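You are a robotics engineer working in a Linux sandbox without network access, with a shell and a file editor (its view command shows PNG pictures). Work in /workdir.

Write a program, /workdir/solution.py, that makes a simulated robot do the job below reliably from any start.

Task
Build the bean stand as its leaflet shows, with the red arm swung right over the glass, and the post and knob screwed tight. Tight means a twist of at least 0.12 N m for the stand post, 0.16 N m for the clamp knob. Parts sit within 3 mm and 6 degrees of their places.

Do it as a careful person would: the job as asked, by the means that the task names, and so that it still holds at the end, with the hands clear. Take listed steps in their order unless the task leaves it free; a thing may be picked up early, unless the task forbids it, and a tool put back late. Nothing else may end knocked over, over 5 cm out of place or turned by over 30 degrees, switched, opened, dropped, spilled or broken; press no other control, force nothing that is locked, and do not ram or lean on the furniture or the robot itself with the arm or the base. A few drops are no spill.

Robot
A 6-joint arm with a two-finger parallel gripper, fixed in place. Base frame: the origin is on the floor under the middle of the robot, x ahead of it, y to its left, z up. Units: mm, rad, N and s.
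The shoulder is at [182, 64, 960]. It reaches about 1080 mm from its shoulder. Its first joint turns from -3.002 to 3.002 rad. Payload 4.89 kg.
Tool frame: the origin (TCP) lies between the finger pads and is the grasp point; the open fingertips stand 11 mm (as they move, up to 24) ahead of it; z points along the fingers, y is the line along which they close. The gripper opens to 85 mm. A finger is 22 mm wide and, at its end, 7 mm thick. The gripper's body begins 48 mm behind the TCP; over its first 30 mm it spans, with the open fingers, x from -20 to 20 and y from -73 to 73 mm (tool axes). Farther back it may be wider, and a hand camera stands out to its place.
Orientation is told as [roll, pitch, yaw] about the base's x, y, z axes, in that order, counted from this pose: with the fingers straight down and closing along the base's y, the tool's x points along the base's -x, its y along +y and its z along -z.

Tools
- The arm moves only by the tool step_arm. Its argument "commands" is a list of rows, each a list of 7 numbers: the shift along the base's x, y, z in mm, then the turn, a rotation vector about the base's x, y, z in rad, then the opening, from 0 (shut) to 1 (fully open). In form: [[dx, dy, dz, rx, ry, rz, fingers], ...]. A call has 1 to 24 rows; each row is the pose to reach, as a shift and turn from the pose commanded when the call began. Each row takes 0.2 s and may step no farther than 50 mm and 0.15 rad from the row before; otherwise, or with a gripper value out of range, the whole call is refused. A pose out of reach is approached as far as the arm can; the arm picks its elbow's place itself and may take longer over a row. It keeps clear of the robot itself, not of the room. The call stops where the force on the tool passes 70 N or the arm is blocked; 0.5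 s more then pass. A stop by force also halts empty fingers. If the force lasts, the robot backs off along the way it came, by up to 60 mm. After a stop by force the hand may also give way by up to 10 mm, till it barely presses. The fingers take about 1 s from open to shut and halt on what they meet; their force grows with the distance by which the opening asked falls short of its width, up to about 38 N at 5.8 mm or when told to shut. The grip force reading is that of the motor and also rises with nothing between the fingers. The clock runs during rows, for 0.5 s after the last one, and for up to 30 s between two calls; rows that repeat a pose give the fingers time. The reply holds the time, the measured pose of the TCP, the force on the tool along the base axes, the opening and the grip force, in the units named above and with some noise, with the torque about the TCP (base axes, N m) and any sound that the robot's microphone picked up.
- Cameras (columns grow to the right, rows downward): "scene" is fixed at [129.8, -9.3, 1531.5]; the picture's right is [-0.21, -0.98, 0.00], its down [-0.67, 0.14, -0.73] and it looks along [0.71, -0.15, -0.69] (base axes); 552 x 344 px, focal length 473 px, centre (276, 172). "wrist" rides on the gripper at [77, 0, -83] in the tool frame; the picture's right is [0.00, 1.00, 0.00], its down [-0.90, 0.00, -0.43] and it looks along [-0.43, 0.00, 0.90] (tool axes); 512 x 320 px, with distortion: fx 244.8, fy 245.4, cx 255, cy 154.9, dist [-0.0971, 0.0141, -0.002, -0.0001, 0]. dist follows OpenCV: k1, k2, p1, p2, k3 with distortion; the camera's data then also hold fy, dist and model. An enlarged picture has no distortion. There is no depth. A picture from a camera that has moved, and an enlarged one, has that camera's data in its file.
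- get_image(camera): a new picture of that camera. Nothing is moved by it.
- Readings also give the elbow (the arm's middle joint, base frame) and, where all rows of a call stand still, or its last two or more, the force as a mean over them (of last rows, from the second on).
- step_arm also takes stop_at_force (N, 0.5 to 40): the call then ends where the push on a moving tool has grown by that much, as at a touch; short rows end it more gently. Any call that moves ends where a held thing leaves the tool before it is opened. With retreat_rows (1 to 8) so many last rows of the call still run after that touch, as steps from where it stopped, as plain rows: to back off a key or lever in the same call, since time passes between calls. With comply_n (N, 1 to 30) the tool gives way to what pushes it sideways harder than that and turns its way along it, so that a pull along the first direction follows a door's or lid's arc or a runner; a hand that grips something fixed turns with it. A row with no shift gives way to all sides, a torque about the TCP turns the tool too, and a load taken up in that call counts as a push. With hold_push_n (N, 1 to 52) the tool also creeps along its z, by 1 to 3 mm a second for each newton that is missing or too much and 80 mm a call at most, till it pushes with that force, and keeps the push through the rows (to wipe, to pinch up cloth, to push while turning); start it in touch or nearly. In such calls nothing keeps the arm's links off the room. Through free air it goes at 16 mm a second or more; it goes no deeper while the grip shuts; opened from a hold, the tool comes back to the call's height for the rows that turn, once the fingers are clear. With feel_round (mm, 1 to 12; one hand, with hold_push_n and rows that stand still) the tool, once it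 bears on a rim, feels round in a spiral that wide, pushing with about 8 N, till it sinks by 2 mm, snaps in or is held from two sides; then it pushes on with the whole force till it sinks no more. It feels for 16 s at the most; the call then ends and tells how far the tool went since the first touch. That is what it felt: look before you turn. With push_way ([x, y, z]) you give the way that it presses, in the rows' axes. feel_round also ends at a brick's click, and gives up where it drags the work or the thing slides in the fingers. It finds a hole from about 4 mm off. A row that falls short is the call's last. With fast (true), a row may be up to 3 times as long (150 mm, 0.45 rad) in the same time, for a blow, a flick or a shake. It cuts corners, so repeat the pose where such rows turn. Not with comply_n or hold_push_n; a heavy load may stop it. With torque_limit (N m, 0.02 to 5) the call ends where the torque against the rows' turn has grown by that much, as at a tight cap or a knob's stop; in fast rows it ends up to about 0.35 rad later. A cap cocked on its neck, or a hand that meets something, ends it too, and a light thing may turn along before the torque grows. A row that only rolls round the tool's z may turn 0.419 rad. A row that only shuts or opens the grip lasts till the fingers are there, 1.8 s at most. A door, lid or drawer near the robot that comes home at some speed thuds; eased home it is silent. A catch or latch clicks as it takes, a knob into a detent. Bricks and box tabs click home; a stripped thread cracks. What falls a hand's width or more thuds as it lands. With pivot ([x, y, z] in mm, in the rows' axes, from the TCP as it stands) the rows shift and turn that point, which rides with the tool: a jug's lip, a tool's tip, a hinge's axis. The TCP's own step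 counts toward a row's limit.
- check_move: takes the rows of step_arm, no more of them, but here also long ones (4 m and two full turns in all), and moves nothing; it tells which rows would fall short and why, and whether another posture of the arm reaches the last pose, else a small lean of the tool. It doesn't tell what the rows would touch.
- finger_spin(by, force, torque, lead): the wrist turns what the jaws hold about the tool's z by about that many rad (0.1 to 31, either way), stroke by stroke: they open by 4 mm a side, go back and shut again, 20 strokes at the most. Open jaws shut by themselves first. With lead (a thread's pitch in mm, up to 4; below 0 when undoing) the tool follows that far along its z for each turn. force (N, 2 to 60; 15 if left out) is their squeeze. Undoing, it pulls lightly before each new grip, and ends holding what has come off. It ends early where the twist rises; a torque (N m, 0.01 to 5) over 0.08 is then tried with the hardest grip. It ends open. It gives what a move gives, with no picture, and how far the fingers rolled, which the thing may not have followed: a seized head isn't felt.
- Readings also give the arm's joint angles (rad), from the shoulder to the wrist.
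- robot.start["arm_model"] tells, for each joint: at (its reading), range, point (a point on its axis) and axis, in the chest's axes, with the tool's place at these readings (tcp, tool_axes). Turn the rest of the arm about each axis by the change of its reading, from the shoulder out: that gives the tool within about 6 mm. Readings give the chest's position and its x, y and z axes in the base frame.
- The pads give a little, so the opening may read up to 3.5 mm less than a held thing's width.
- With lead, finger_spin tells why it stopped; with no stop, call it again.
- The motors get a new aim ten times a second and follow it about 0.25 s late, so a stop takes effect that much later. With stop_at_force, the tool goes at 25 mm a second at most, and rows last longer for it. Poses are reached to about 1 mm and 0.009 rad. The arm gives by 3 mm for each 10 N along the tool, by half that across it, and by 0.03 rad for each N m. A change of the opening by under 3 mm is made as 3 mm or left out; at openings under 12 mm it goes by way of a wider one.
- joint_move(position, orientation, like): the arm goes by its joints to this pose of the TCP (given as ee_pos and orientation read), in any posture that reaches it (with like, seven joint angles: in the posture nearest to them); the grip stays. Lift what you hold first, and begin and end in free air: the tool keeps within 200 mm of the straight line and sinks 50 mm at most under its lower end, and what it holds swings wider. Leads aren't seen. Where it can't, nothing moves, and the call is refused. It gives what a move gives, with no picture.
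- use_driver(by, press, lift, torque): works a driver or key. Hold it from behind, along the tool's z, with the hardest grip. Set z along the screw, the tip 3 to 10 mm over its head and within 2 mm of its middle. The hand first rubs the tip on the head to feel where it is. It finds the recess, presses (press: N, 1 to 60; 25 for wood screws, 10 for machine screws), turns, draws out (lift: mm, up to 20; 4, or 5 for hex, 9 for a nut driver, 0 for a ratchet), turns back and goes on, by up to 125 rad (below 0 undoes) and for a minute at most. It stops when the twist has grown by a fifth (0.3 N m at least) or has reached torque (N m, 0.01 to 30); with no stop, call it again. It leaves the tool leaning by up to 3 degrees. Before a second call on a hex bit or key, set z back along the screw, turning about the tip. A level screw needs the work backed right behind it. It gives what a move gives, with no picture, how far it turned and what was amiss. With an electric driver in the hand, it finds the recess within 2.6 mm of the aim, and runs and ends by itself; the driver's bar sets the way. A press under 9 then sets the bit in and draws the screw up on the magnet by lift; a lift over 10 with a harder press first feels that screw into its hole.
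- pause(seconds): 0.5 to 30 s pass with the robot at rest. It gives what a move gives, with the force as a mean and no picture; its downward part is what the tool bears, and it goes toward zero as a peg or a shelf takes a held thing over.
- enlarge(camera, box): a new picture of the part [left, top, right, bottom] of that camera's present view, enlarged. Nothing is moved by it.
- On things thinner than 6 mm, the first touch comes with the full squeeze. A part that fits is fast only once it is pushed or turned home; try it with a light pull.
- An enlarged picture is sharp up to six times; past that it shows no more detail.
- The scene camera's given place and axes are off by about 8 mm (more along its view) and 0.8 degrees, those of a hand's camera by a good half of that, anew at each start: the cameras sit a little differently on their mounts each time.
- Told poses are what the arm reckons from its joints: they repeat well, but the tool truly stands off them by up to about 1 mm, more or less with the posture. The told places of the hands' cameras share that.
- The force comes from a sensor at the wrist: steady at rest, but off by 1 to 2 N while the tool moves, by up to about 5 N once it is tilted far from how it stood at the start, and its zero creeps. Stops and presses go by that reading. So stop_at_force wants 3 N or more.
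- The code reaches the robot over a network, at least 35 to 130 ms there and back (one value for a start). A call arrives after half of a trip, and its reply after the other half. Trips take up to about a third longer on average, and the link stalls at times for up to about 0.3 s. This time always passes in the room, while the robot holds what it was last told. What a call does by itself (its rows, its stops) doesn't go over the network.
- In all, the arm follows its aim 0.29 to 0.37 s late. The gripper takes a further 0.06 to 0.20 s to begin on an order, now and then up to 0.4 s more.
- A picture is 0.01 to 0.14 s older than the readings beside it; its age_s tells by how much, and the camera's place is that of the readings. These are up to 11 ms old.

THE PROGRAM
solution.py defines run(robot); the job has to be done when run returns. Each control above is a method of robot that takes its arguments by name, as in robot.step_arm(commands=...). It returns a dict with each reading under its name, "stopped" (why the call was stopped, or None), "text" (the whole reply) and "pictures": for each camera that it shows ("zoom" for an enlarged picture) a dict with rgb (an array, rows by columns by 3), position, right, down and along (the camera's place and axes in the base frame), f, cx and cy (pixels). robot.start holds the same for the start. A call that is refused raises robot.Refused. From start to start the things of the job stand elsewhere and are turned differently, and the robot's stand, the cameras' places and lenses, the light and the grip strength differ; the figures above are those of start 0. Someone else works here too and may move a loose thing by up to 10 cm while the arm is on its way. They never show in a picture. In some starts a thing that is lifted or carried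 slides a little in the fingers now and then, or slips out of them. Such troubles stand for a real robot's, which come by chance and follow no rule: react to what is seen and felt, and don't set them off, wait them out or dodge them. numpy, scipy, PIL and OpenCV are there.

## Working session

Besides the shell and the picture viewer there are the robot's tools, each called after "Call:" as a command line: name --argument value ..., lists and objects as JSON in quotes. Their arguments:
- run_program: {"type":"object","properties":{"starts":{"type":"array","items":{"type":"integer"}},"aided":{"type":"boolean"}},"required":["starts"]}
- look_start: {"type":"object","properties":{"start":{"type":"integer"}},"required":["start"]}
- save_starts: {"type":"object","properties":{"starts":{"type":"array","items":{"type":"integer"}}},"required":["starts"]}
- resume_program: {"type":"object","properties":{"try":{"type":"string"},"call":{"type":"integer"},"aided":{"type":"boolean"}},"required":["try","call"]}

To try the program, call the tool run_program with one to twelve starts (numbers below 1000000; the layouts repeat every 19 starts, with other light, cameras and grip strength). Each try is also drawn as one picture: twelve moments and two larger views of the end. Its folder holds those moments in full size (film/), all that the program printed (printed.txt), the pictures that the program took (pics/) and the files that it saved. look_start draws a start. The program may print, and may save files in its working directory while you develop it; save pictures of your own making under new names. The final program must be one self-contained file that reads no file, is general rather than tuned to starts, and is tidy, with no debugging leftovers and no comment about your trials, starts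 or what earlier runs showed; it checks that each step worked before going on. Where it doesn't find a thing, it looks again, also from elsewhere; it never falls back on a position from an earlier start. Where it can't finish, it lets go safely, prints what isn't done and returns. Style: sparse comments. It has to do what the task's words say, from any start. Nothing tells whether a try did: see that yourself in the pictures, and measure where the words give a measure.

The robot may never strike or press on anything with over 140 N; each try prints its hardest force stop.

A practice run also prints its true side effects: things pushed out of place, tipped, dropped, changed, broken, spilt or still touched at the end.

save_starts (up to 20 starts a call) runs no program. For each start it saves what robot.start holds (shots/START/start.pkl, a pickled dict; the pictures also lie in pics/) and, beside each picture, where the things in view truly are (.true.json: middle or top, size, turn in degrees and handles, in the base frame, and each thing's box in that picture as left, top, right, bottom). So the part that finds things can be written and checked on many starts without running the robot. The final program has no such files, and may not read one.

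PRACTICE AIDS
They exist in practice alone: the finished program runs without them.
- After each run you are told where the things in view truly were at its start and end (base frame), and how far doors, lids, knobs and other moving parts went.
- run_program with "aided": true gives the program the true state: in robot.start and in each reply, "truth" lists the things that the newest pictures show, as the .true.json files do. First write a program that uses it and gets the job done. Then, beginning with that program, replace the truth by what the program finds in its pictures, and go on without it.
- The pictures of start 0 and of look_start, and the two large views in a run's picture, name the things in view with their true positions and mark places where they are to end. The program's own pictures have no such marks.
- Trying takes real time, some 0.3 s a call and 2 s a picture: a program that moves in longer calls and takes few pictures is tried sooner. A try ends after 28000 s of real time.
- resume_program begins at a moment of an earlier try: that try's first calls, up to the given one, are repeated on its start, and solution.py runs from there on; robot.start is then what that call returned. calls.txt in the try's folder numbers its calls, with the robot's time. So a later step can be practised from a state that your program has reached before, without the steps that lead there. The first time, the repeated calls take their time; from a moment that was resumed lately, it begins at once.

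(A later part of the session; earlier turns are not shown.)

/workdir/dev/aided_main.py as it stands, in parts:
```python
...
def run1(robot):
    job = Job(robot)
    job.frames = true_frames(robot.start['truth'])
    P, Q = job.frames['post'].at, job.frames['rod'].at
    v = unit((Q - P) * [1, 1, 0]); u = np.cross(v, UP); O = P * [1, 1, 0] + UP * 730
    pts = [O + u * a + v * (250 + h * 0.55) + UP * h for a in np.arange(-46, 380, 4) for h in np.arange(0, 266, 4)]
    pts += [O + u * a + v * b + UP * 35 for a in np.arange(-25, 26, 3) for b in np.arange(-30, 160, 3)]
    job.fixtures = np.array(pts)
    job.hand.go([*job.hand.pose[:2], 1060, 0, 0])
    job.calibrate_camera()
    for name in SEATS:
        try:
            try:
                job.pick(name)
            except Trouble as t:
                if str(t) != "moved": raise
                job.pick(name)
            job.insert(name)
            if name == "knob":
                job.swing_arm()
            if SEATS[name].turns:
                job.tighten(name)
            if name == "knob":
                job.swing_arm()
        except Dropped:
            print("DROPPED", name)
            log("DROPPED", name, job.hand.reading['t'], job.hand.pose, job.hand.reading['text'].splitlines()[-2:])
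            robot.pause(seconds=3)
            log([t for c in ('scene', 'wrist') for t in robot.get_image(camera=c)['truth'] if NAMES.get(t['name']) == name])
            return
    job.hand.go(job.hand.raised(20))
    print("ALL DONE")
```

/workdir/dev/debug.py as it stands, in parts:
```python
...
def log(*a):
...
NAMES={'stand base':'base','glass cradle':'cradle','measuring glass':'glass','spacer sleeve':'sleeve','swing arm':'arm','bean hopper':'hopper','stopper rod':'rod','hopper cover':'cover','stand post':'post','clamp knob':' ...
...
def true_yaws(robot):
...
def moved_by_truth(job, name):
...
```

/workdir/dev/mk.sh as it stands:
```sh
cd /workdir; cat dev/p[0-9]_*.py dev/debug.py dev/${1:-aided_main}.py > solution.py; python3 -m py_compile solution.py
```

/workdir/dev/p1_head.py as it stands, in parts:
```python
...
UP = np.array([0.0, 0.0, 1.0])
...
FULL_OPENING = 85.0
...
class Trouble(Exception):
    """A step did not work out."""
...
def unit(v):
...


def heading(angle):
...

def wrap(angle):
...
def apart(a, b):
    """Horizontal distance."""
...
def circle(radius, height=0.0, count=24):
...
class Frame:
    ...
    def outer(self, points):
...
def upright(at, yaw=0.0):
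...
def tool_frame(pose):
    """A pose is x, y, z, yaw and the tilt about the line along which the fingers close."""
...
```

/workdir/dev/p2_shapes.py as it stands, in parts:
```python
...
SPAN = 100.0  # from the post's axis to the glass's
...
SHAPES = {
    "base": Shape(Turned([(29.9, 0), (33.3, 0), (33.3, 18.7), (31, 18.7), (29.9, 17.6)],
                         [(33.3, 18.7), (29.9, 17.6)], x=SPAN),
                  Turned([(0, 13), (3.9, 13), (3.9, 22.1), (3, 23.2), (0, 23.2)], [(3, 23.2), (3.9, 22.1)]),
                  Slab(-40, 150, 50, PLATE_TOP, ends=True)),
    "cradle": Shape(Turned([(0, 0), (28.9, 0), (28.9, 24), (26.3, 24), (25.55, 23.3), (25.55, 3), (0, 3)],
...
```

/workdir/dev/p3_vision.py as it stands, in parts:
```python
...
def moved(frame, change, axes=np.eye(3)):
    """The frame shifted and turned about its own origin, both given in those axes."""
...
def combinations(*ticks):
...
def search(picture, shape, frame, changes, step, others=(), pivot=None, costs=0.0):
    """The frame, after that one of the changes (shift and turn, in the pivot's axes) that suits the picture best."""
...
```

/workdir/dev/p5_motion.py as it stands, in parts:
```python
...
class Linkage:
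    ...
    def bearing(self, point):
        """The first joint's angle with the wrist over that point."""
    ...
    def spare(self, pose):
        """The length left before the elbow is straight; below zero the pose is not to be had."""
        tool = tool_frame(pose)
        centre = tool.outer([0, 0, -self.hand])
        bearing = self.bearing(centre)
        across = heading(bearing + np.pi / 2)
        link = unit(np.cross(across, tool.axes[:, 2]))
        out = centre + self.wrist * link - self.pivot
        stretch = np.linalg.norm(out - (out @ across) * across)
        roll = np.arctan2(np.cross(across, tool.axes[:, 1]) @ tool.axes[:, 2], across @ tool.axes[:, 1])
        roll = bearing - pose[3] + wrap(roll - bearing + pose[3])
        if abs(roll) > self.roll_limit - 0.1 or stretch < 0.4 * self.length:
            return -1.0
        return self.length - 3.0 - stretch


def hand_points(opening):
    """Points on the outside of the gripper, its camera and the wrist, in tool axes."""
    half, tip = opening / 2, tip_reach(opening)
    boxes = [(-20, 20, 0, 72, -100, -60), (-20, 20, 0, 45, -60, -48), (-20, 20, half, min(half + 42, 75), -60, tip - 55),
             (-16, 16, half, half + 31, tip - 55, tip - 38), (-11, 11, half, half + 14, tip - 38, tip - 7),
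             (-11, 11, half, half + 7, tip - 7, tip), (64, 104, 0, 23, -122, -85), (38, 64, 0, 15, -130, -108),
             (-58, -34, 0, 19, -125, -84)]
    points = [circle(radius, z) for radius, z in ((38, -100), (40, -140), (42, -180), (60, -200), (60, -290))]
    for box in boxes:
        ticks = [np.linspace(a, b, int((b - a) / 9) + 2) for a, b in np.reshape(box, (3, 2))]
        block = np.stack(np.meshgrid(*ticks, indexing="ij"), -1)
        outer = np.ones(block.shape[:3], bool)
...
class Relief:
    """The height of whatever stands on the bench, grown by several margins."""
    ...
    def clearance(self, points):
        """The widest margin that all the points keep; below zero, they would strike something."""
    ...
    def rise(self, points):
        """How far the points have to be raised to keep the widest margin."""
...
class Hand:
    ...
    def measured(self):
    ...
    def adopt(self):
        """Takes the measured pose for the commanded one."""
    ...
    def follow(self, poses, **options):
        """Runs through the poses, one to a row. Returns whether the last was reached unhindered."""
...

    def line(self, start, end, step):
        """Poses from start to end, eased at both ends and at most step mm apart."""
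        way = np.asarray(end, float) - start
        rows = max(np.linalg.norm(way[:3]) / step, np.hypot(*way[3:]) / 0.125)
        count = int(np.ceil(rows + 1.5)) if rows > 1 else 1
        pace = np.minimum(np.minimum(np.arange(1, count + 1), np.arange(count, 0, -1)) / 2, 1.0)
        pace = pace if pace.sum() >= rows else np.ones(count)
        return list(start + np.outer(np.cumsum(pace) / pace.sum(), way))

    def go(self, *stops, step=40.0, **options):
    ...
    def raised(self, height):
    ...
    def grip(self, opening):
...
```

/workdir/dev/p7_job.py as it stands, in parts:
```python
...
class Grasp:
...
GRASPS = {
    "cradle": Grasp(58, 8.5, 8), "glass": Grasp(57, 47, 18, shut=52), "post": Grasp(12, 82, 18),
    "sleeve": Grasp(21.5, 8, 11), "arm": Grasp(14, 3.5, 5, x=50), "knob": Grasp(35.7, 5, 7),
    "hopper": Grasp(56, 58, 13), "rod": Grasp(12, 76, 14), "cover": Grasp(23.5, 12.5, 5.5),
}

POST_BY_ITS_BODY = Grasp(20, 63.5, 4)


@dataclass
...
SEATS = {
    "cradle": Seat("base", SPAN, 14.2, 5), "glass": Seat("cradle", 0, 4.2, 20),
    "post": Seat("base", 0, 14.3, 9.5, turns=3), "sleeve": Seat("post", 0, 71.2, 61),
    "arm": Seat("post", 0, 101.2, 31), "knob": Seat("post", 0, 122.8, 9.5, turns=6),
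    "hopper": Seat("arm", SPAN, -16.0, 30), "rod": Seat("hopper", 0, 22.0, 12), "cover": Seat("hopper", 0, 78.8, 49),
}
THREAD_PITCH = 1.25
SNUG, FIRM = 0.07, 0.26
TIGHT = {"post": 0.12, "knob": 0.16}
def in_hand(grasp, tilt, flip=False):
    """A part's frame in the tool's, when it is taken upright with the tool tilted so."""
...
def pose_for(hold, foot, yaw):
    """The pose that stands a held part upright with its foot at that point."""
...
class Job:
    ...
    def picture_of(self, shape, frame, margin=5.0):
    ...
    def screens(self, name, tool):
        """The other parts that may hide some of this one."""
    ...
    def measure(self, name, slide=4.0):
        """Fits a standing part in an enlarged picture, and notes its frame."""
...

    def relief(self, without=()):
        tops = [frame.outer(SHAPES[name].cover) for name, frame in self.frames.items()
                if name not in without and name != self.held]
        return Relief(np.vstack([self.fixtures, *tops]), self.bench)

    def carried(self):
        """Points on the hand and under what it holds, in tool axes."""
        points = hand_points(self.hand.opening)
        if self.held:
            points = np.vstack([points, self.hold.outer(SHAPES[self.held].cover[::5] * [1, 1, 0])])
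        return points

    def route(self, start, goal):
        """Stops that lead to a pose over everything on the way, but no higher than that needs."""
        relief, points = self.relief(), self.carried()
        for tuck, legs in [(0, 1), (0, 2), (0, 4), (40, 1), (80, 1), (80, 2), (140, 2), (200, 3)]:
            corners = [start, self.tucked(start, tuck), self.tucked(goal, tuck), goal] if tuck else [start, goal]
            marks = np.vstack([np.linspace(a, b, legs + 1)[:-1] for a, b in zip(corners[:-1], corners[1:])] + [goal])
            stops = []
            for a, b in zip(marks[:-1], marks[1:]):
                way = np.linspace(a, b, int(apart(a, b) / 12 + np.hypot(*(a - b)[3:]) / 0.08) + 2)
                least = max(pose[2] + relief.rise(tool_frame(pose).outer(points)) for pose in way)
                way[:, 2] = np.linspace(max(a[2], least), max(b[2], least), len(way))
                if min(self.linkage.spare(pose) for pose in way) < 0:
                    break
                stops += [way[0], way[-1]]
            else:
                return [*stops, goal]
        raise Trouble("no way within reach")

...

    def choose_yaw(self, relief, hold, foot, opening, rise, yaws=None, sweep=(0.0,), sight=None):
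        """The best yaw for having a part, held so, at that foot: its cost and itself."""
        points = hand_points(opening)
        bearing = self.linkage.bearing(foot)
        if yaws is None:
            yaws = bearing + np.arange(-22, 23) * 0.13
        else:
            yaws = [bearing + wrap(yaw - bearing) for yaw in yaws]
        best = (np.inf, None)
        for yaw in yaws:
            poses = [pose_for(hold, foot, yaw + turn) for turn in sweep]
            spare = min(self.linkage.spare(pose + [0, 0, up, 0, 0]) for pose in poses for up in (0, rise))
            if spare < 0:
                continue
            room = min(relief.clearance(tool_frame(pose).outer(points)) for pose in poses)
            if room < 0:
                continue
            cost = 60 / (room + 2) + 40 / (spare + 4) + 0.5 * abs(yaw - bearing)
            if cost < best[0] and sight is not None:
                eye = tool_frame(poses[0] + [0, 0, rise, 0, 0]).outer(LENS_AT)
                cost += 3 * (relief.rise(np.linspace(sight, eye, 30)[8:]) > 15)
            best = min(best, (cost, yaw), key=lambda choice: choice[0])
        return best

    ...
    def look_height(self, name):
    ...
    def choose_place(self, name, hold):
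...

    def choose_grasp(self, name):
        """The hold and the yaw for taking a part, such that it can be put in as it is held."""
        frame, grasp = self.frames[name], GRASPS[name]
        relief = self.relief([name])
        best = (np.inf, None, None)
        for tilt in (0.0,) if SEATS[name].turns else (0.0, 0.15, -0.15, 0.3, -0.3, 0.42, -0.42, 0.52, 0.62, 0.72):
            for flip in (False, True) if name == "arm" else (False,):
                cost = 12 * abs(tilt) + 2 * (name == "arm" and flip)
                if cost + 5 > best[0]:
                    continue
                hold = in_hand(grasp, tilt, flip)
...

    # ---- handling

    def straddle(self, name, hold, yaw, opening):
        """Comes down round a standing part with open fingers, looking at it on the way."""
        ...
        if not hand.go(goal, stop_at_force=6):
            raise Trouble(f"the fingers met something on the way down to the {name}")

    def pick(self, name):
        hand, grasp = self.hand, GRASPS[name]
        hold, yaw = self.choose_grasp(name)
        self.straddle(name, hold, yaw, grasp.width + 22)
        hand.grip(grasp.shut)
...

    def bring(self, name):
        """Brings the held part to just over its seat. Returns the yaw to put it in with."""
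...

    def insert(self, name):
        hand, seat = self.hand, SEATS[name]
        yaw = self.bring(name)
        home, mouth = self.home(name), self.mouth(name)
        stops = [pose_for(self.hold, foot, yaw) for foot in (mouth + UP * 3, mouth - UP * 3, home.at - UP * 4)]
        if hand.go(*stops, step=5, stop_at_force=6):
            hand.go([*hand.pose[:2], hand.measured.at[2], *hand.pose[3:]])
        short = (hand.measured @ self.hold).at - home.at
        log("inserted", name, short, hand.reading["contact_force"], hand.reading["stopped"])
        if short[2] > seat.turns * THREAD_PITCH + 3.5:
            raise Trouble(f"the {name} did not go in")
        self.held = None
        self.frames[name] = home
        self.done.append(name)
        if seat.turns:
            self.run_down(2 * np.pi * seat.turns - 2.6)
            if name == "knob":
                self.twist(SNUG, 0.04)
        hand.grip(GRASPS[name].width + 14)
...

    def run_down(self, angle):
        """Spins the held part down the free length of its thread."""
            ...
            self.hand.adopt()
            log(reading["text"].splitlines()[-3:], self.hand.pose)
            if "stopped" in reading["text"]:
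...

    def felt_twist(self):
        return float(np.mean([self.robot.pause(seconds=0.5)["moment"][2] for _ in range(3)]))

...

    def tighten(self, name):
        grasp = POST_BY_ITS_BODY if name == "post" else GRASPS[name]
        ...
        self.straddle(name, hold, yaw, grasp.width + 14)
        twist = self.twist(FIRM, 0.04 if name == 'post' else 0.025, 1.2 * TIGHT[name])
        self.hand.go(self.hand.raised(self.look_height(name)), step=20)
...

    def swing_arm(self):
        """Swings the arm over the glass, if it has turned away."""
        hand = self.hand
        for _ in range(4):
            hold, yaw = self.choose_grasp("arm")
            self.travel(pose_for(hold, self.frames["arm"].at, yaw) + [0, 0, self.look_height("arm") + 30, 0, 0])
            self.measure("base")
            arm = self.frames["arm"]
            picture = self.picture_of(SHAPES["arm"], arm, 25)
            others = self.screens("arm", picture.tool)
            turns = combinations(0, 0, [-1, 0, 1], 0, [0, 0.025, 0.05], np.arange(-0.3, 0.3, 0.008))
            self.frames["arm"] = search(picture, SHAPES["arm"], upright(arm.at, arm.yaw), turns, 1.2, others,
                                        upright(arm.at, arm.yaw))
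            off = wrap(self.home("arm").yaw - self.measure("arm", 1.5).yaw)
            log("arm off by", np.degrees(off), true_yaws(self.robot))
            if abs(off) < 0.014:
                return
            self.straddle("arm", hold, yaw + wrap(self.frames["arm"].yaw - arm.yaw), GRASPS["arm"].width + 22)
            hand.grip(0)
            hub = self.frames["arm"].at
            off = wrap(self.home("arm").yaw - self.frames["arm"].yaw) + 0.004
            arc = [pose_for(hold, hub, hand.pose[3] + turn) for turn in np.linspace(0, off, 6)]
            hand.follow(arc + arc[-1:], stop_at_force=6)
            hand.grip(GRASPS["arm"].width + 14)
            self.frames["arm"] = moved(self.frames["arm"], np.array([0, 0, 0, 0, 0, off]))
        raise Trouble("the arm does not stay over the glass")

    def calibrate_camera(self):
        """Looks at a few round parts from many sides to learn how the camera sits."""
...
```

View /workdir/v/a.png

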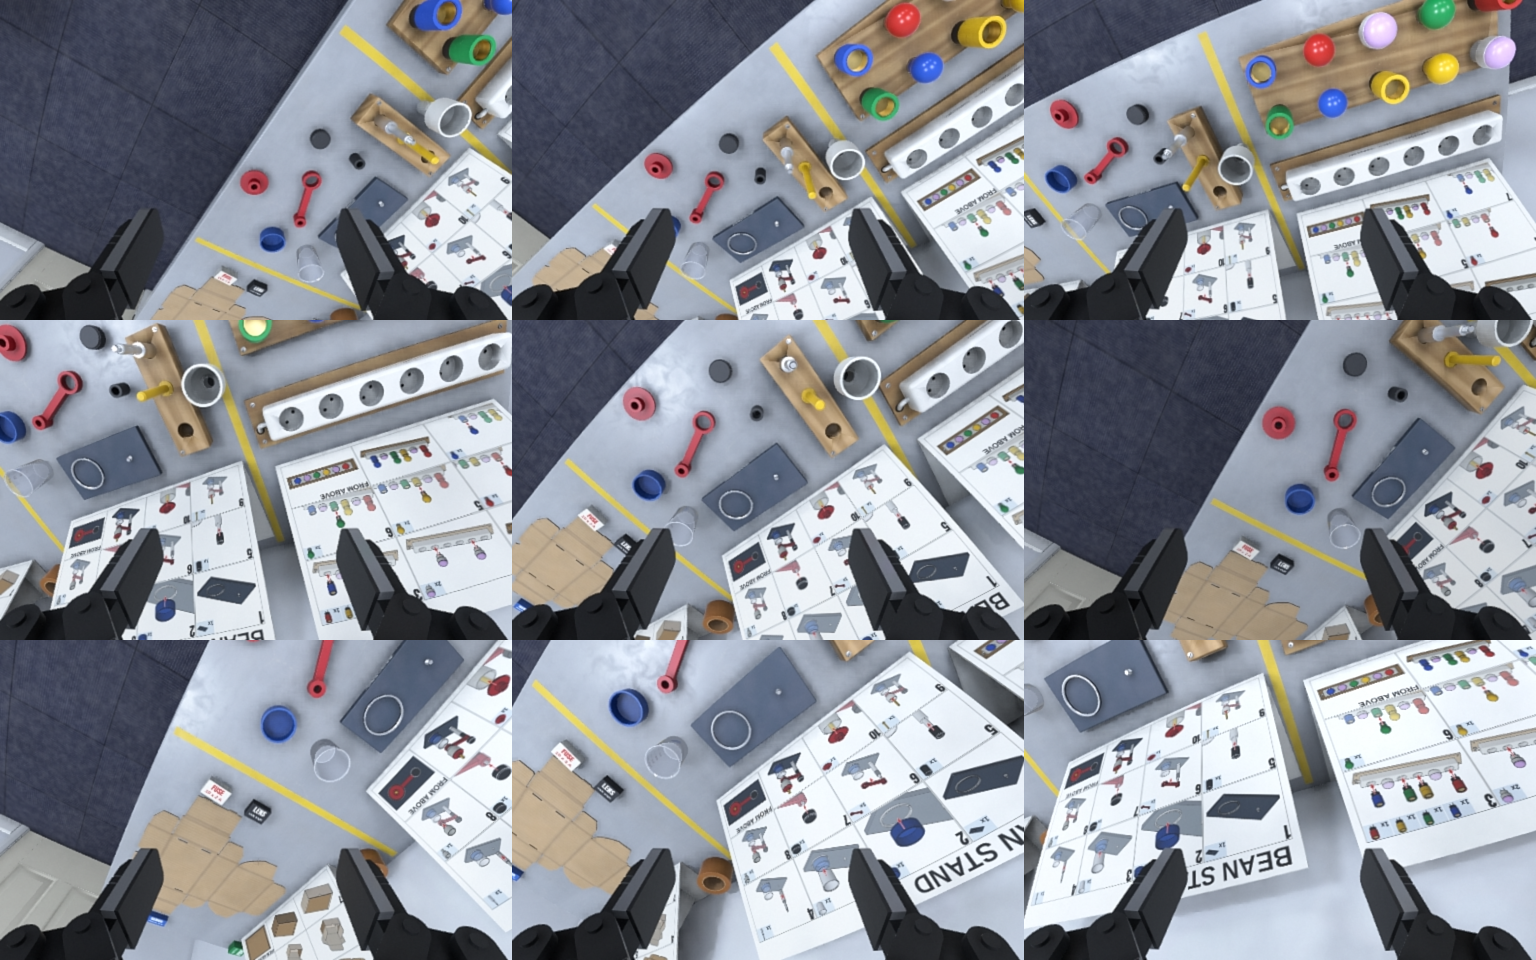

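```bash
cd /workdir && python3 - <<'EOF'
import re
p='dev/p7_job.py'; s=open(p).read()
a=s.index("    def insert(self, name):"); b=s.index("        self.held = None\n        self.frames[name] = home")
s=s[:a]+'''    def insert(self, name):
        hand, seat = self.hand, SEATS[name]
        yaw = self.bring(name)
        home, mouth = self.home(name), self.mouth(name)
        hand.go(pose_for(self.hold, mouth + UP * 3, yaw), step=5, stop_at_force=6)
        way = unit(home.at - mouth)
        for force in (8, 12, 16):
            depth = (home.at - (hand.measured @ self.hold).at) @ way + 4
            hand.go(hand.pose + [*(way * depth), 0, 0], step=5, stop_at_force=force, comply_n=1.5)
            hand.adopt()
            short = (hand.measured @ self.hold).at - home.at
            log("inserted", name, force, short, hand.reading["contact_force"], hand.reading["text"].splitlines()[-1][:150])
            if short[2] < seat.turns * THREAD_PITCH + 3.5:
                break
            hand.go(hand.raised(2))
        else:
            raise Trouble(f"the {name} did not go in")
'''+s[b:]
s=s.replace("self.run_down(2 * np.pi * seat.turns - 2.6)","self.run_down(2 * np.pi * seat.turns - 1.8)")
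s=s.replace("self.twist(SNUG, 0.04)","self.twist(SNUG)")
s=s.replace("log(reading[\"text\"].splitlines()[-3:], self.hand.pose)","log(reading[\"text\"].splitlines()[-2:], self.hand.pose)")
a=s.index("    def felt_twist(self):"); b=s.index("    def tighten(self, name):")
s=s[:a]+'''    def felt_twist(self, pauses=2):
        readings = [self.hand.reading] + [self.robot.pause(seconds=0.5) for _ in range(pauses)]
        return float(np.mean([reading["moment"][2] for reading in readings]))

    def twist(self, torque, enough=np.inf):
        """Turns what stands between the open fingers, step by step, until it resists with that torque.

        Where the fingers slip first, a twist that stays over enough will do.
        """
        hand = self.hand
        opening = hand.opening
        first = self.linkage.bearing(hand.pose) + 1.6
        advance = -np.array([0, 0, THREAD_PITCH / (2 * np.pi), 1, 0])
        for _ in range(3):
            hand.go([*hand.pose[:3], first, 0.0])
            rest, felt = self.felt_twist(5), [0.0] * 4
            hand.grip(0)
            while hand.pose[3] > first - 3.2:
                hand.go(hand.pose + advance * (0.24 if felt[-1] < 0.06 else 0.08))
                felt.append(self.felt_twist() - rest)
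                if felt[-1] > torque or min(felt[-4:]) > enough:
                    log("  twist", np.array(felt[4:]), hand.reading["contact_force"])
                    hand.grip(opening)
                    return felt[-1]
            log("  twist on", np.array(felt[4:]), hand.reading["contact_force"])
            hand.grip(opening)
        raise Trouble("the thread does not take")

'''+s[b:]
s=s.replace("twist = self.twist(FIRM, 0.04 if name == 'post' else 0.025, 1.2 * TIGHT[name])","twist = self.twist(FIRM, 1.2 * TIGHT[name])")
s=s.replace("SNUG, FIRM = 0.07, 0.26","SNUG, FIRM = 0.07, 0.25")
open(p,'w').write(s)
p='dev/aided_main.py'; s=open(p).read()
s=s.replace("    job.hand.go([*job.hand.pose[:2], 1060, 0, 0])\n",'''    job.hand.go([*job.hand.pose[:2], 1080, 0, 0])
    pairs = []
    for i, r in enumerate((440, 620, 800)):
        for az in (-0.25, 0.13, 0.51)[::1 if i % 2 == 0 else -1]:
            pair = []
            for side in (-20, 20)[::1 if i % 2 == 0 else -1]:
                at = job.linkage.pivot + r * heading(az) + side * heading(az + np.pi / 2)
                job.hand.go([*at[:2], 1080, az, 0], step=48)
                pair.append(robot.get_image(camera='wrist')['pictures']['wrist'])
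            pairs.append(pair)
    pickle.dump(dict(pairs=pairs, T=robot.start['truth'] + robot.get_image(camera='scene')['truth'], pivot=job.linkage.pivot), open('survey.pkl', 'wb'))
''')
open(p,'w').write(s)
EOF
sh dev/mk.sh
```

```text
(no output)
```

Call:
run_program --starts '[23,28,32]' --aided true

```text
start 23: the program ran to its end; ended at 287 s after 177 calls; force stops 0; side effects: none; picture: runs/019_start23/film.png
truly, at the start (base frame, mm): stand base middle [791.0, 67.0, 741.0], turned -38.0 degrees; glass cradle middle [999.0, -140.0, 742.0], turned 173.0 degrees; measuring glass middle [951.0, -38.0, 763.0], turned -58.0 degrees; spacer sleeve middle [734.0, -44.0, 745.0], turned -5.0 degrees; swing arm middle [626.0, 12.0, 741.0], turned -59.0 degrees; bean hopper middle [506.0, 15.0, 772.0], turned 123.0 degrees; stopper rod middle [578.0, 140.0, 806.0], turned -45.0 degrees; hopper cover middle [783.0, -104.0, 742.0], turned 111.0 degrees; stand post middle [537.0, 99.0, 800.0], turned -45.0 degrees; clamp knob middle [687.0, -127.0, 741.0], turned -26.0 degrees; green bulb adapter middle [443.0, 228.0, 777.0], turned -45.0 degrees; blue bulb adapter middle [387.0, 172.0, 777.0], turned -45.0 degrees; blue bulb middle [383.0, 289.0, 772.0], turned -45.0 degrees; red bulb middle [326.0, 233.0, 772.0], turned -45.0 degrees; bean stand leaflet middle [898.0, 228.0, 863.0], turned -45.0 degrees; yellow bulb adapter middle [322.0, 350.0, 777.0], turned -45.0 degrees
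truly, at the end (base frame, mm): stand base middle [790.0, 67.0, 741.0], turned -38.0 degrees; glass cradle middle [826.0, 39.0, 756.0], turned -171.0 degrees; measuring glass middle [826.0, 40.0, 781.0], turned -55.0 degrees; spacer sleeve middle [705.0, 15.0, 745.0], turned -9.0 degrees; swing arm middle [626.0, 12.0, 741.0], turned -59.0 degrees; bean hopper middle [506.0, 15.0, 772.0], turned 123.0 degrees; stopper rod middle [578.0, 140.0, 806.0], turned -45.0 degrees; hopper cover middle [783.0, -104.0, 742.0], turned 111.0 degrees; stand post middle [747.0, 101.0, 810.0], turned -65.0 degrees; clamp knob middle [687.0, -127.0, 741.0], turned -26.0 degrees; lens box middle [951.0, -209.0, 739.0], turned 43.0 degrees; fuse box middle [884.0, -276.0, 739.0], turned 39.0 degrees; bean stand leaflet middle [898.0, 228.0, 863.0], turned -45.0 degrees; green bulb adapter middle [443.0, 228.0, 777.0], turned -45.0 degrees; blue bulb adapter middle [387.0, 172.0, 777.0], turned -45.0 degrees; parcel tape roll middle [1160.0, 14.0, 754.0], turned 135.0 degrees
truly, parts that move: brown mailer left inner wall turns from 90 (shut) to 0 (open) degrees: 0 at the start, 0 to 0 on the way, 0 at the end; brown mailer left wall top turns from 90 (shut) to 0 (open) degrees: 0 at the start, 0 to 0 on the way, 0 at the end; brown mailer left outer wall turns from 90 (shut) to 0 (open) degrees: -0 at the start, -0 to -0 on the way, -0 at the end; brown mailer left front ear turns from 90 (shut) to 0 (open) degrees: -0 at the start, -0 to -0 on the way, -0 at the end; brown mailer left back ear turns from 90 (shut) to 0 (open) degrees: 0 at the start, 0 to 0 on the way, 0 at the end; brown mailer left lid wing turns from 90 (shut) to 0 (open) degrees: 0 at the start, 0 to 0 on the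 way, 0 at the end
FAILED Trouble('the fingers missed the sleeve')

start 28: the program ran to its end; ended at 719 s after 382 calls; force stops 0; side effects: none; picture: runs/019_start28/film.png
truly, at the start (base frame, mm): stand base middle [860.0, 6.0, 741.0], turned 149.0 degrees; glass cradle middle [933.0, -220.0, 742.0], turned -63.0 degrees; measuring glass middle [796.0, -135.0, 763.0], turned -117.0 degrees; spacer sleeve middle [716.0, -164.0, 745.0], turned 88.0 degrees; swing arm middle [679.0, -61.0, 741.0], turned 14.0 degrees; bean hopper middle [521.0, 60.0, 772.0], turned -93.0 degrees; stopper rod middle [649.0, 69.0, 806.0], turned -45.0 degrees; hopper cover middle [1047.0, -192.0, 742.0], turned -67.0 degrees; stand post middle [608.0, 28.0, 800.0], turned -45.0 degrees; clamp knob middle [735.0, -227.0, 741.0], turned 132.0 degrees; dome night light middle [336.0, 223.0, 773.0], turned -45.0 degrees; yellow bulb adapter middle [392.0, 279.0, 777.0], turned -45.0 degrees; red bulb middle [397.0, 162.0, 772.0], turned -45.0 degrees; blue bulb middle [453.0, 218.0, 772.0], turned -45.0 degrees; blue bulb adapter middle [457.0, 101.0, 777.0], turned -45.0 degrees; green bulb adapter middle [514.0, 158.0, 777.0], turned -45.0 degrees
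truly, at the end (base frame, mm): stand base middle [860.0, 6.0, 741.0], turned 149.0 degrees; glass cradle middle [821.0, 29.0, 756.0], turned -49.0 degrees; measuring glass middle [820.0, 29.0, 781.0], turned -105.0 degrees; spacer sleeve middle [907.0, -23.0, 830.0], turned 125.0 degrees; swing arm middle [861.0, 4.0, 855.0], turned 150.0 degrees; bean hopper middle [521.0, 60.0, 772.0], turned -93.0 degrees; stopper rod middle [649.0, 69.0, 806.0], turned -45.0 degrees; hopper cover middle [1047.0, -192.0, 742.0], turned -67.0 degrees; stand post middle [907.0, -23.0, 810.0], turned -74.0 degrees; clamp knob middle [907.0, -23.0, 878.0], turned 169.0 degrees; bean stand leaflet middle [970.0, 158.0, 863.0], turned -45.0 degrees; lens box middle [1022.0, -279.0, 739.0], turned 43.0 degrees; fuse box middle [955.0, -346.0, 739.0], turned 39.0 degrees; parcel tape roll middle [1230.0, -57.0, 754.0], turned 135.0 degrees; green bulb adapter middle [514.0, 158.0, 777.0], turned -45.0 degrees; blue bulb adapter middle [457.0, 101.0, 777.0], turned -45.0 degrees
truly, parts that move: brown mailer left inner wall turns from 90 (shut) to 0 (open) degrees: 0 at the start, 0 to 0 on the way, 0 at the end; brown mailer left wall top turns from 90 (shut) to 0 (open) degrees: 0 at the start, 0 to 0 on the way, 0 at the end; brown mailer left back ear turns from 90 (shut) to 0 (open) degrees: 0 at the start, 0 to 0 on the way, 0 at the end; brown mailer left lid wing turns from 90 (shut) to 0 (open) degrees: 0 at the start, 0 to 0 on the way, 0 at the end; brown mailer left outer wall turns from 90 (shut) to 0 (open) degrees: -0 at the start, -0 to -0 on the way, -0 at the end
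FAILED Trouble('the arm does not stay over the glass')

start 32: the program ran to its end; ended at 689 s after 342 calls; force stops 0; side effects: none; picture: runs/019_start32/film.png
truly, at the start (base frame, mm): stand base middle [975.0, 129.0, 741.0], turned -44.0 degrees; glass cradle middle [1013.0, -176.0, 742.0], turned 145.0 degrees; measuring glass middle [859.0, -59.0, 763.0], turned -6.0 degrees; spacer sleeve middle [924.0, -227.0, 745.0], turned -39.0 degrees; swing arm middle [756.0, 23.0, 741.0], turned -56.0 degrees; bean hopper middle [819.0, 310.0, 772.0], turned 125.0 degrees; stopper rod middle [755.0, 175.0, 806.0], turned -45.0 degrees; hopper cover middle [813.0, 109.0, 742.0], turned -136.0 degrees; stand post middle [714.0, 134.0, 800.0], turned -45.0 degrees; clamp knob middle [590.0, 118.0, 741.0], turned 84.0 degrees; blue bulb adapter middle [564.0, 207.0, 777.0], turned -45.0 degrees; green bulb adapter middle [620.0, 264.0, 777.0], turned -45.0 degrees; red bulb middle [503.0, 268.0, 772.0], turned -45.0 degrees; blue bulb middle [559.0, 325.0, 772.0], turned -45.0 degrees; dome night light middle [442.0, 329.0, 773.0], turned -45.0 degrees; yellow bulb adapter middle [499.0, 385.0, 777.0], turned -45.0 degrees
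truly, at the end (base frame, mm): stand base middle [975.0, 129.0, 741.0], turned -44.0 degrees; glass cradle middle [1007.0, 97.0, 756.0], turned 162.0 degrees; measuring glass middle [1006.0, 97.0, 781.0], turned 6.0 degrees; spacer sleeve middle [935.0, 167.0, 830.0], turned -13.0 degrees; swing arm middle [973.0, 130.0, 855.0], turned -44.0 degrees; bean hopper middle [819.0, 310.0, 772.0], turned 125.0 degrees; stopper rod middle [755.0, 175.0, 806.0], turned -45.0 degrees; hopper cover middle [813.0, 109.0, 742.0], turned -136.0 degrees; stand post middle [935.0, 167.0, 810.0], turned -58.0 degrees; clamp knob middle [935.0, 167.0, 878.0], turned 101.0 degrees; bean stand leaflet middle [1092.0, 250.0, 863.0], turned -45.0 degrees; green bulb adapter middle [620.0, 264.0, 777.0], turned -45.0 degrees; lens box middle [1128.0, -173.0, 739.0], turned 43.0 degrees; parcel tape roll middle [1336.0, 49.0, 754.0], turned 135.0 degrees; blue bulb adapter middle [564.0, 207.0, 777.0], turned -45.0 degrees
truly, parts that move: brown mailer left inner wall turns from 90 (shut) to 0 (open) degrees: 0 at the start, 0 to 0 on the way, 0 at the end; brown mailer left lid wing turns from 90 (shut) to 0 (open) degrees: 0 at the start, 0 to 0 on the way, 0 at the end; brown mailer left wall top turns from 90 (shut) to 0 (open) degrees: 0 at the start, 0 to 0 on the way, 0 at the end; brown mailer left outer wall turns from 90 (shut) to 0 (open) degrees: -0 at the start, -0 to -0 on the way, -0 at the end; brown mailer left front ear turns from 90 (shut) to 0 (open) degrees: -0 at the start, -0 to -0 on the way, -0 at the end; brown mailer left back ear turns from 90 (shut) to 0 (open) degrees: 0 at the start, 0 to 0 on the way, 0 at the end
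FAILED Trouble('no way within reach')
```

```bash
cd /workdir && for d in runs/019*; do echo "== $d"; grep -E "calibrated|inserted|twist|tightened|arm off|MOVED|DROPPED|Trouble|Error" $d/log.txt | cut -c1-230; done
```

```text
== runs/019_start23
calibrated [6.48 1.39 4.74] [ 0.21 -0.12  0.55] 730.35 0.12 [('cover', 4), ('cradle', 2), ('knob', 10)]
inserted cradle 8 [ 0.56 -0.19 -0.23] [-0.8, 0.4, 6.5] chest axes: [[1.0, 0.0, 0.0002], [0.0, 1.0, 0.0], [-0.0002, 0.0, 1.0]]
inserted glass 8 [-0.06  0.17  0.12] [-1.9, 0.5, 5.8] chest axes: [[1.0, 0.0, 0.0002], [0.0, 1.0, 0.0], [-0.0002, 0.0, 1.0]]
inserted post 8 [-0.77 -0.23  5.07] [-0.9, 0.3, 1.0] stopped in row 5: the force on the tool changed by as much as was asked; the commanded pose now lies on the row's line, as far along as the tool got
  twist [0.02 0.02 0.02 0.03 0.02 0.08 0.12 0.16 0.2  0.21 0.28] [3.3, 1.2, -0.1]
tightened post 0.28 {'base': -38.0, 'post': -65.0, 'arm': -59.0, 'knob': -26.0}
    raise Trouble(f"the fingers missed the {name}")
<run_path>.Trouble: the fingers missed the sleeve
== runs/019_start28
calibrated [-0.98  4.36  7.52] [-0.03  0.2  -0.78] 729.6 0.16 [('cover', 2), ('knob', 5), ('sleeve', 9)]
inserted cradle 8 [ 0.25  0.12 -0.2 ] [-1.5, 0.5, 7.1] chest axes: [[1.0, 0.0, 0.0002], [0.0, 1.0, 0.0], [-0.0002, 0.0, 1.0]]
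inserted glass 8 [-0.09 -0.39 -0.56] [-0.3, -1.0, 5.0] chest axes: [[1.0, 0.0, 0.0001], [0.0, 1.0, 0.0], [-0.0001, 0.0, 1.0]]
inserted post 8 [0.25 0.18 3.83] [0.5, -0.1, 1.5] stopped in row 6: the force on the tool changed by as much as was asked; the commanded pose now lies on the row's line, as far along as the tool got
  twist [ 0.01 -0.    0.01  0.02  0.01  0.05  0.12  0.11  0.07  0.14  0.17  0.14  0.21  0.15] [0.3, -0.1, -0.2]
tightened post 0.15 {'base': 149.0, 'post': -74.0, 'arm': 14.0, 'knob': 132.0}
inserted sleeve 8 [ 0.27 -0.19 -0.49] [-0.4, 0.1, 5.8] chest axes: [[1.0, 0.0, 0.0002], [0.0, 1.0, 0.0], [-0.0002, 0.0, 1.0]]
inserted arm 8 [ 0.98 -0.31 -0.81] [-0.4, 0.1, 4.0] chest axes: [[1.0, 0.0, 0.0001], [0.0, 1.0, 0.0], [-0.0001, 0.0, 1.0]]
inserted knob 8 [0.57 0.25 7.62] [0.8, 0.4, 1.5] stopped in row 5: the force on the tool changed by as much as was asked; the commanded pose now lies on the row's line, as far along as the tool got
  twist on [0.03 0.04 0.05 0.06 0.05 0.07 0.07 0.06 0.04 0.04 0.05 0.06 0.06 0.05 0.06 0.07 0.03 0.06 0.07] [1.2, 1.4, 0.1]
  twist [0.05 0.05 0.05 0.04 0.17] [0.0, 0.2, -0.2]
arm off by 2.36 {'base': 149.0, 'post': -74.0, 'arm': 146.0, 'knob': 169.0}
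arm off by -1.26 {'base': 149.0, 'post': -74.0, 'arm': 150.0, 'knob': 169.0}
arm off by -1.15 {'base': 149.0, 'post': -74.0, 'arm': 150.0, 'knob': 169.0}
arm off by -0.91 {'base': 149.0, 'post': -74.0, 'arm': 149.0, 'knob': 169.0}
    raise Trouble("the arm does not stay over the glass")
<run_path>.Trouble: the arm does not stay over the glass
== runs/019_start32
calibrated [ 1.    2.67 -1.33] [-0.44 -0.06 -0.5 ] 730.4 0.13 [('cover', 3), ('knob', 9)]
inserted cradle 8 [ 0.77 -0.13 -0.73] [-0.8, -0.8, 4.6] chest axes: [[1.0, 0.0, 0.0002], [0.0, 1.0, 0.0], [-0.0002, 0.0, 1.0]]
inserted glass 8 [-0.98  0.44 -0.6 ] [-0.8, -0.6, 5.9] chest axes: [[1.0, 0.0, 0.0002], [0.0, 1.0, 0.0], [-0.0002, 0.0, 1.0]]
inserted post 8 [ 0.24 -0.08  4.12] [-0.8, -0.1, 0.7] stopped in row 4: the force on the tool changed by as much as was asked; the commanded pose now lies on the row's line, as far along as the tool got
  twist [ 0.02 -0.01  0.01  0.03  0.01  0.06  0.11  0.09  0.13  0.16  0.17  0.18  0.21] [-0.1, 0.5, 0.2]
tightened post 0.21 {'base': -44.0, 'post': -58.0, 'arm': -56.0, 'knob': 84.0}
inserted sleeve 8 [-0.26  0.33  0.15] [0.0, -0.3, 1.0] stopped in row 17: the force on the tool changed by as much as was asked; the commanded pose now lies on the row's line, as far along as the tool got
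inserted arm 8 [ 0.23 -0.03 -1.12] [0.7, -0.9, 4.3] chest axes: [[1.0, 0.0, 0.0001], [0.0, 1.0, 0.0], [-0.0001, 0.0, 1.0]]
inserted knob 8 [0.03 0.34 7.34] [-0.3, 0.1, 1.0] stopped in row 5: the force on the tool changed by as much as was asked; the commanded pose now lies on the row's line, as far along as the tool got
  twist on [0.05 0.05 0.07 0.06 0.07 0.06 0.05 0.07 0.06 0.07 0.07 0.06 0.07 0.06 0.06 0.06 0.06 0.06 0.04 0.07 0.04 0.06] [-1.8, -0.9, 0.5]
  twist [0.03 0.03 0.03 0.17] [0.3, -0.4, 0.4]
arm off by 1.98 {'base': -44.0, 'post': -58.0, 'arm': -46.0, 'knob': 101.0}
arm off by -0.32 {'base': -44.0, 'post': -58.0, 'arm': -44.0, 'knob': 101.0}
    raise Trouble("no way within reach")
<run_path>.Trouble: no way within reach
```

```bash
cd /workdir && tail -14 runs/019_start23/log.txt | head -5 | cut -c1-200; tail -12 runs/019_start23/calls.txt; tail -22 runs/019_start28/log.txt | head -14| cut -c1-200;  tail -26 runs/019_start32/log.txt | cut -c1-200
```

```text
placed post [-0.11  0.29  1.02]
  [19] measure sleeve [734.26 -43.42 730.45] 0.99 [0. 0.] [0.26 0.58 0.11]
gripped sleeve [-0.07  0.36  0.59] 0.0 33.7 [-1.44  0.  ]
Traceback (most recent call last):
  File "solution.py", line 1145, in run
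166 272.8 s step_arm
167 275.1 s step_arm
168 275.1 s get_image
169 275.2 s enlarge
170 275.4 s enlarge
171 277.2 s step_arm
172 281.1 s step_arm
173 281.2 s get_image
174 281.2 s enlarge
175 282.6 s step_arm
176 284.8 s step_arm
177 286.9 s step_arm
  [39] measure arm [905.88 -22.01 842.48] 0.84 [-0.7   0.27] [ 0.18 -0.05 -0.18]
arm off by -1.26 {'base': 149.0, 'post': -74.0, 'arm': 150.0, 'knob': 169.0}
  [40] measure arm [905.95 -22.12 842.7 ] 0.86 [-0.28  0.56] [ 0.07 -0.11  0.22]
  [41] measure base [905.16 -22.13 728.61] 0.63 [0. 0.] [ 0.17 -0.25 -0.18]
  [42] measure arm [905.81 -21.94 841.09] 0.82 [-0.04 -0.08] [-0.31  0.43 -0.42]
arm off by -1.15 {'base': 149.0, 'post': -74.0, 'arm': 150.0, 'knob': 169.0}
  [43] measure arm [905.74 -22.2  842.35] 0.84 [0.15 1.07] [-0.07 -0.27  1.25]
  [44] measure base [905.23 -22.1  728.55] 0.62 [0. 0.] [ 0.07  0.02 -0.07]
  [45] measure arm [905.7  -22.03 841.13] 0.83 [ 0.16 -0.09] [-0.11  0.14 -0.15]
arm off by -0.91 {'base': 149.0, 'post': -74.0, 'arm': 149.0, 'knob': 169.0}
  [46] measure arm [905.6  -21.92 842.21] 0.86 [0.   0.48] [-0.11  0.12  1.08]
Traceback (most recent call last):
  File "solution.py", line 1145, in run
    run1(robot)
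arm off by 1.98 {'base': -44.0, 'post': -58.0, 'arm': -46.0, 'knob': 101.0}
  [37] measure arm [935.3  166.92 845.21] 0.94 [ 1.18 -1.51] [ 0.04  0.3  -0.31]
  [38] measure base [934.4  166.35 730.02] 0.52 [0. 0.] [-0.1  -0.08 -0.06]
  [39] measure arm [935.14 166.25 844.21] 0.93 [ 1.04 -1.2 ] [-0.06 -0.6   0.07]
arm off by -0.32 {'base': -44.0, 'post': -58.0, 'arm': -44.0, 'knob': 101.0}
Traceback (most recent call last):
  File "solution.py", line 1145, in run
    run1(robot)
    ~~~~^^^^^^^
  File "solution.py", line 1179, in run1
    job.tighten(name)
    ~~~~~~~~~~~^^^^^^
  File "solution.py", line 1041, in tighten
    self.straddle(name, hold, yaw, grasp.width + 14)
    ~~~~~~~~~~~~~^^^^^^^^^^^^^^^^^^^^^^^^^^^^^^^^^^^
  File "solution.py", line 928, in straddle
    self.travel(pose_for(hold, self.frames[name].at, yaw) + above)
    ~~~~~~~~~~~^^^^^^^^^^^^^^^^^^^^^^^^^^^^^^^^^^^^^^^^^^^^^^^^^^^
  File "solution.py", line 819, in travel
    if not self.hand.go(*self.route(self.hand.pose, goal), step=32.0 if self.held else 48.0):
                         ~~~~~~~~~~^^^^^^^^^^^^^^^^^^^^^^
  File "solution.py", line 816, in route
    raise Trouble("no way within reach")
<run_path>.Trouble: no way within reach
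```

```bash
cd /workdir && python3 - <<'EOF'
p='dev/p7_job.py'; s=open(p).read()
a=s.index("    def relief(self, without=()):"); b=s.index("    def carried(self):")
s=s[:a]+'''    def relief(self, without=(), astray=False):
        """astray: each loose part also counts wherever someone may have moved it."""
        tops = [self.fixtures]
        for name, frame in self.frames.items():
            if name not in without and name != self.held:
                tops.append(frame.outer(SHAPES[name].cover))
                if astray and name not in ("base", "post", "rod", *self.done):
                    top = tops[-1][:, 2].max()
                    tops += [circle(r, top, 2 * r) + frame.at * [1, 1, 0] for r in (40, 70, 100)]
        return Relief(np.vstack(tops), self.bench)

'''+s[b:]
a=s.index("    def route(self, start, goal):"); b=s.index("    def choose_yaw(self")
s=s[:a]+'''    def route(self, start, goal, step):
        """Poses that lead to the goal over everything on the way, but no higher than that needs."""
        smeared, relief, points = self.relief(astray=True), self.relief(), self.carried()
        best = (np.inf, None)
        for tuck in (0, 50, 110, 180):
            level = self.bench
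            for _ in range(6):
                ends = [np.array([*pose[:2], max(pose[2], level), *pose[3:]]) for pose in (start, goal)]
                corners = [start, ends[0], *(self.linkage.drawn_in(end, tuck) for end in ends if tuck), ends[1], goal]
                legs = [[self.linkage.within_reach(pose) for pose in self.hand.line(a, b, 12.0, 0.07)]
                        for a, b in zip(corners[:-1], corners[1:])]
                across = [pose for leg in [legs[0][-1:], *legs[1:-1]] for pose in leg]
                rises = np.array([smeared.rise(tool_frame(pose).outer(points)) for pose in across])
                if rises.max() < 1:
                    break
                level = max(pose[2] + rise for pose, rise in zip(across, rises) if rise >= 1)
            else:
                continue
            bent = [pose for leg, end in ((legs[0], start), (legs[-1], goal)) for pose in leg if apart(pose, end) > 2]
            cost = max(level - min(start[2], goal[2]), 0) + 0.6 * tuck
            if cost < best[0] and all(relief.clearance(tool_frame(pose).outer(points)) > 0 for pose in bent):
                best = (cost, corners)
            if best[0] < 0.6 * tuck + 90:
                break
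        if best[1] is None:
            raise Trouble("no way within reach")
        return [self.linkage.within_reach(pose) for a, b in zip(best[1][:-1], best[1][1:])
                if not np.allclose(a, b, atol=0.01) for pose in self.hand.line(a, b, step)] + [goal] * 2

    def travel(self, goal):
        if not self.hand.follow(self.route(self.hand.pose, goal, 32.0 if self.held else 42.0)):
            raise Trouble("the arm was stopped on its way")
        if np.linalg.norm(self.hand.measured.at - goal[:3]) > 1.0:
            self.hand.adopt()
            self.hand.go(goal)

'''+s[b:]
a=s.index("    def choose_grasp(self, name):"); b=s.index("    # ---- handling")
s=s[:a]+'''    def choose_grasp(self, name, grasp):
        """The hold and the yaw for taking a part, such that it can be put in as it is held."""
        frame, relief = self.frames[name], self.relief([name])
        best = (np.inf, None, None)
        for tilt in (0.0,) if SEATS[name].turns else (0.0, 0.15, -0.15, 0.3, -0.3, 0.42, -0.42, 0.52, 0.62, 0.72):
            for flip in (False, True) if name == "arm" else (False,):
                cost = 12 * abs(tilt) + 2 * flip
                if cost + 5 > best[0]:
                    continue
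                hold = in_hand(grasp, tilt, flip)
                yaws = [frame.yaw - np.pi * flip] if name == "arm" else None
                taking, yaw = self.choose_yaw(relief, hold, frame.at, min(grasp.width + 22, FULL_OPENING),
                                              self.look_height(name), yaws,
                                              sight=frame.at + UP * SHAPES[name].height)
                if yaw is not None:
                    cost += taking + (0 if name in self.done else self.choose_place(name, hold)[0])
                    best = min(best, (cost, hold, yaw), key=lambda choice: choice[0])
        if best[1] is None:
            raise Trouble(f"no way to take the {name}")
        return best[1:]

'''+s[b:]
s=s.replace("hold, yaw = self.choose_grasp(name)\n","hold, yaw = self.choose_grasp(name, grasp)\n")
s=s.replace('''            raise Trouble(f"the fingers met something on the way down to the {name}")
''','''            raise Trouble(f"the fingers met something on the way down to the {name}")
        if name not in self.done:
            again = self.measure(name, 3.0)
            if apart(again.at, frame.at) > 2.5:
                raise Trouble(f"the {name} has moved")
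''')
a=s.index("    def swing_arm(self):"); b=s.index("    def calibrate_camera(self):")
s=s[:a]+'''    def swing_arm(self):
        """Swings the arm over the glass, if it has turned away."""
        hand, lead = self.hand, 0.0
        for attempt in range(4):
            hold, yaw = self.choose_grasp("arm", ARM_BY_ITS_RING)
            self.travel(self.linkage.within_reach(
                pose_for(hold, self.frames["arm"].at, yaw) + [0, 0, self.look_height("arm") + 20, 0, 0]))
            self.measure("base")
            arm = upright(self.frames["arm"].at, self.frames["arm"].yaw)
            picture = self.picture_of(SHAPES["arm"], arm, 25)
            turns = combinations(0, 0, [-1, 0, 1], 0, [0, 0.025, 0.05], np.arange(-0.3, 0.3, 0.008))
            self.frames["arm"] = search(picture, SHAPES["arm"], arm, turns, 1.2, self.screens("arm", picture.tool), arm)
            off = wrap(self.home("arm").yaw - self.measure("arm", 1.5).yaw)
            log("arm off by", np.degrees(off), true_yaws(self.robot))
            if abs(off) < 0.012 + 0.003 * attempt:
                return
            lead += np.clip(off, -0.02, 0.02) * (attempt > 0)
            self.straddle("arm", hold, yaw + wrap(self.frames["arm"].yaw - arm.yaw), ARM_BY_ITS_RING.width + 14)
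            hand.grip(0)
            hub = self.frames["arm"].at
            off = wrap(self.home("arm").yaw - self.frames["arm"].yaw)
            arc = [pose_for(hold, hub, hand.pose[3] + turn) for turn in np.linspace(0, off + lead, 6)]
            hand.follow(arc + arc[-1:], stop_at_force=6)
            hand.grip(ARM_BY_ITS_RING.width + 14)
            self.frames["arm"] = moved(self.frames["arm"], np.array([0, 0, 0, 0, 0, off]))
        raise Trouble("the arm does not stay over the glass")

'''+s[b:]
s=s.replace("POST_BY_ITS_BODY = Grasp(20, 63.5, 4)\n","POST_BY_ITS_BODY = Grasp(20, 63.5, 4)\nARM_BY_ITS_RING = Grasp(38, 2, 6, x=SPAN)\n")
s=s.replace("SNUG, FIRM = 0.07, 0.25","SNUG, FIRM = 0.11, 0.25").replace("0.24 if felt[-1] < 0.06 else 0.08","0.22 if felt[-1] < 0.09 else 0.08")
s=s.replace(', hand.reading["text"].splitlines()[-1][:150])',')')
open(p,'w').write(s)

p='dev/p5_motion.py'; s=open(p).read()
s=s.replace('''        return self.length - 3.0 - stretch
''','''        return self.length - 3.0 - stretch

    def drawn_in(self, pose, by):
        return pose - [*(unit(pose[:2] - self.pivot[:2]) * by), 0, 0, 0]

    def within_reach(self, pose):
        """The pose, drawn in toward the robot as far as the reach demands."""
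        for _ in range(4):
            spare = self.spare(pose)
            if spare >= 0:
                break
            pose = self.drawn_in(pose, 0.5 - 1.1 * spare)
        return pose
''')
s=s.replace('''    def line(self, start, end, step):
        """Poses from start to end, eased at both ends and at most step mm apart."""
        way = np.asarray(end, float) - start
        rows = max(np.linalg.norm(way[:3]) / step, np.hypot(*way[3:]) / 0.125)''','''    def line(self, start, end, step, turn=0.125):
        """Poses from start to end, eased at both ends and at most step mm and turn rad apart."""
        way = np.asarray(end, float) - start
        rows = max(np.linalg.norm(way[:3]) / step, np.hypot(*way[3:]) / turn)''')
open(p,'w').write(s)

p='dev/aided_main.py'; s=open(p).read()
s=s.replace('''                if str(t) != "moved": raise
                job.pick(name)''','''                log("RETRY", t, job.hand.reading['t'])
                job.hand.grip(GRASPS[name].width + 22)
                job.hand.go(job.linkage.within_reach(job.hand.raised(130)))
                try: moved_by_truth(job, name)
                except Trouble: pass
                job.pick(name)''')
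s=s.replace('''            log([t for c in ('scene', 'wrist') for t in robot.get_image(camera=c)['truth'] if NAMES.get(t['name']) == name])
''','''            log("DROPPED at", [t for c in ('scene', 'wrist') for t in robot.get_image(camera=c)['truth'] if NAMES.get(t['name']) == name][:1], "from", job.frames[name].at, "to", job.home(name).at)
''')
open(p,'w').write(s)
EOF
sh dev/mk.sh
```

```text
(no output)
```

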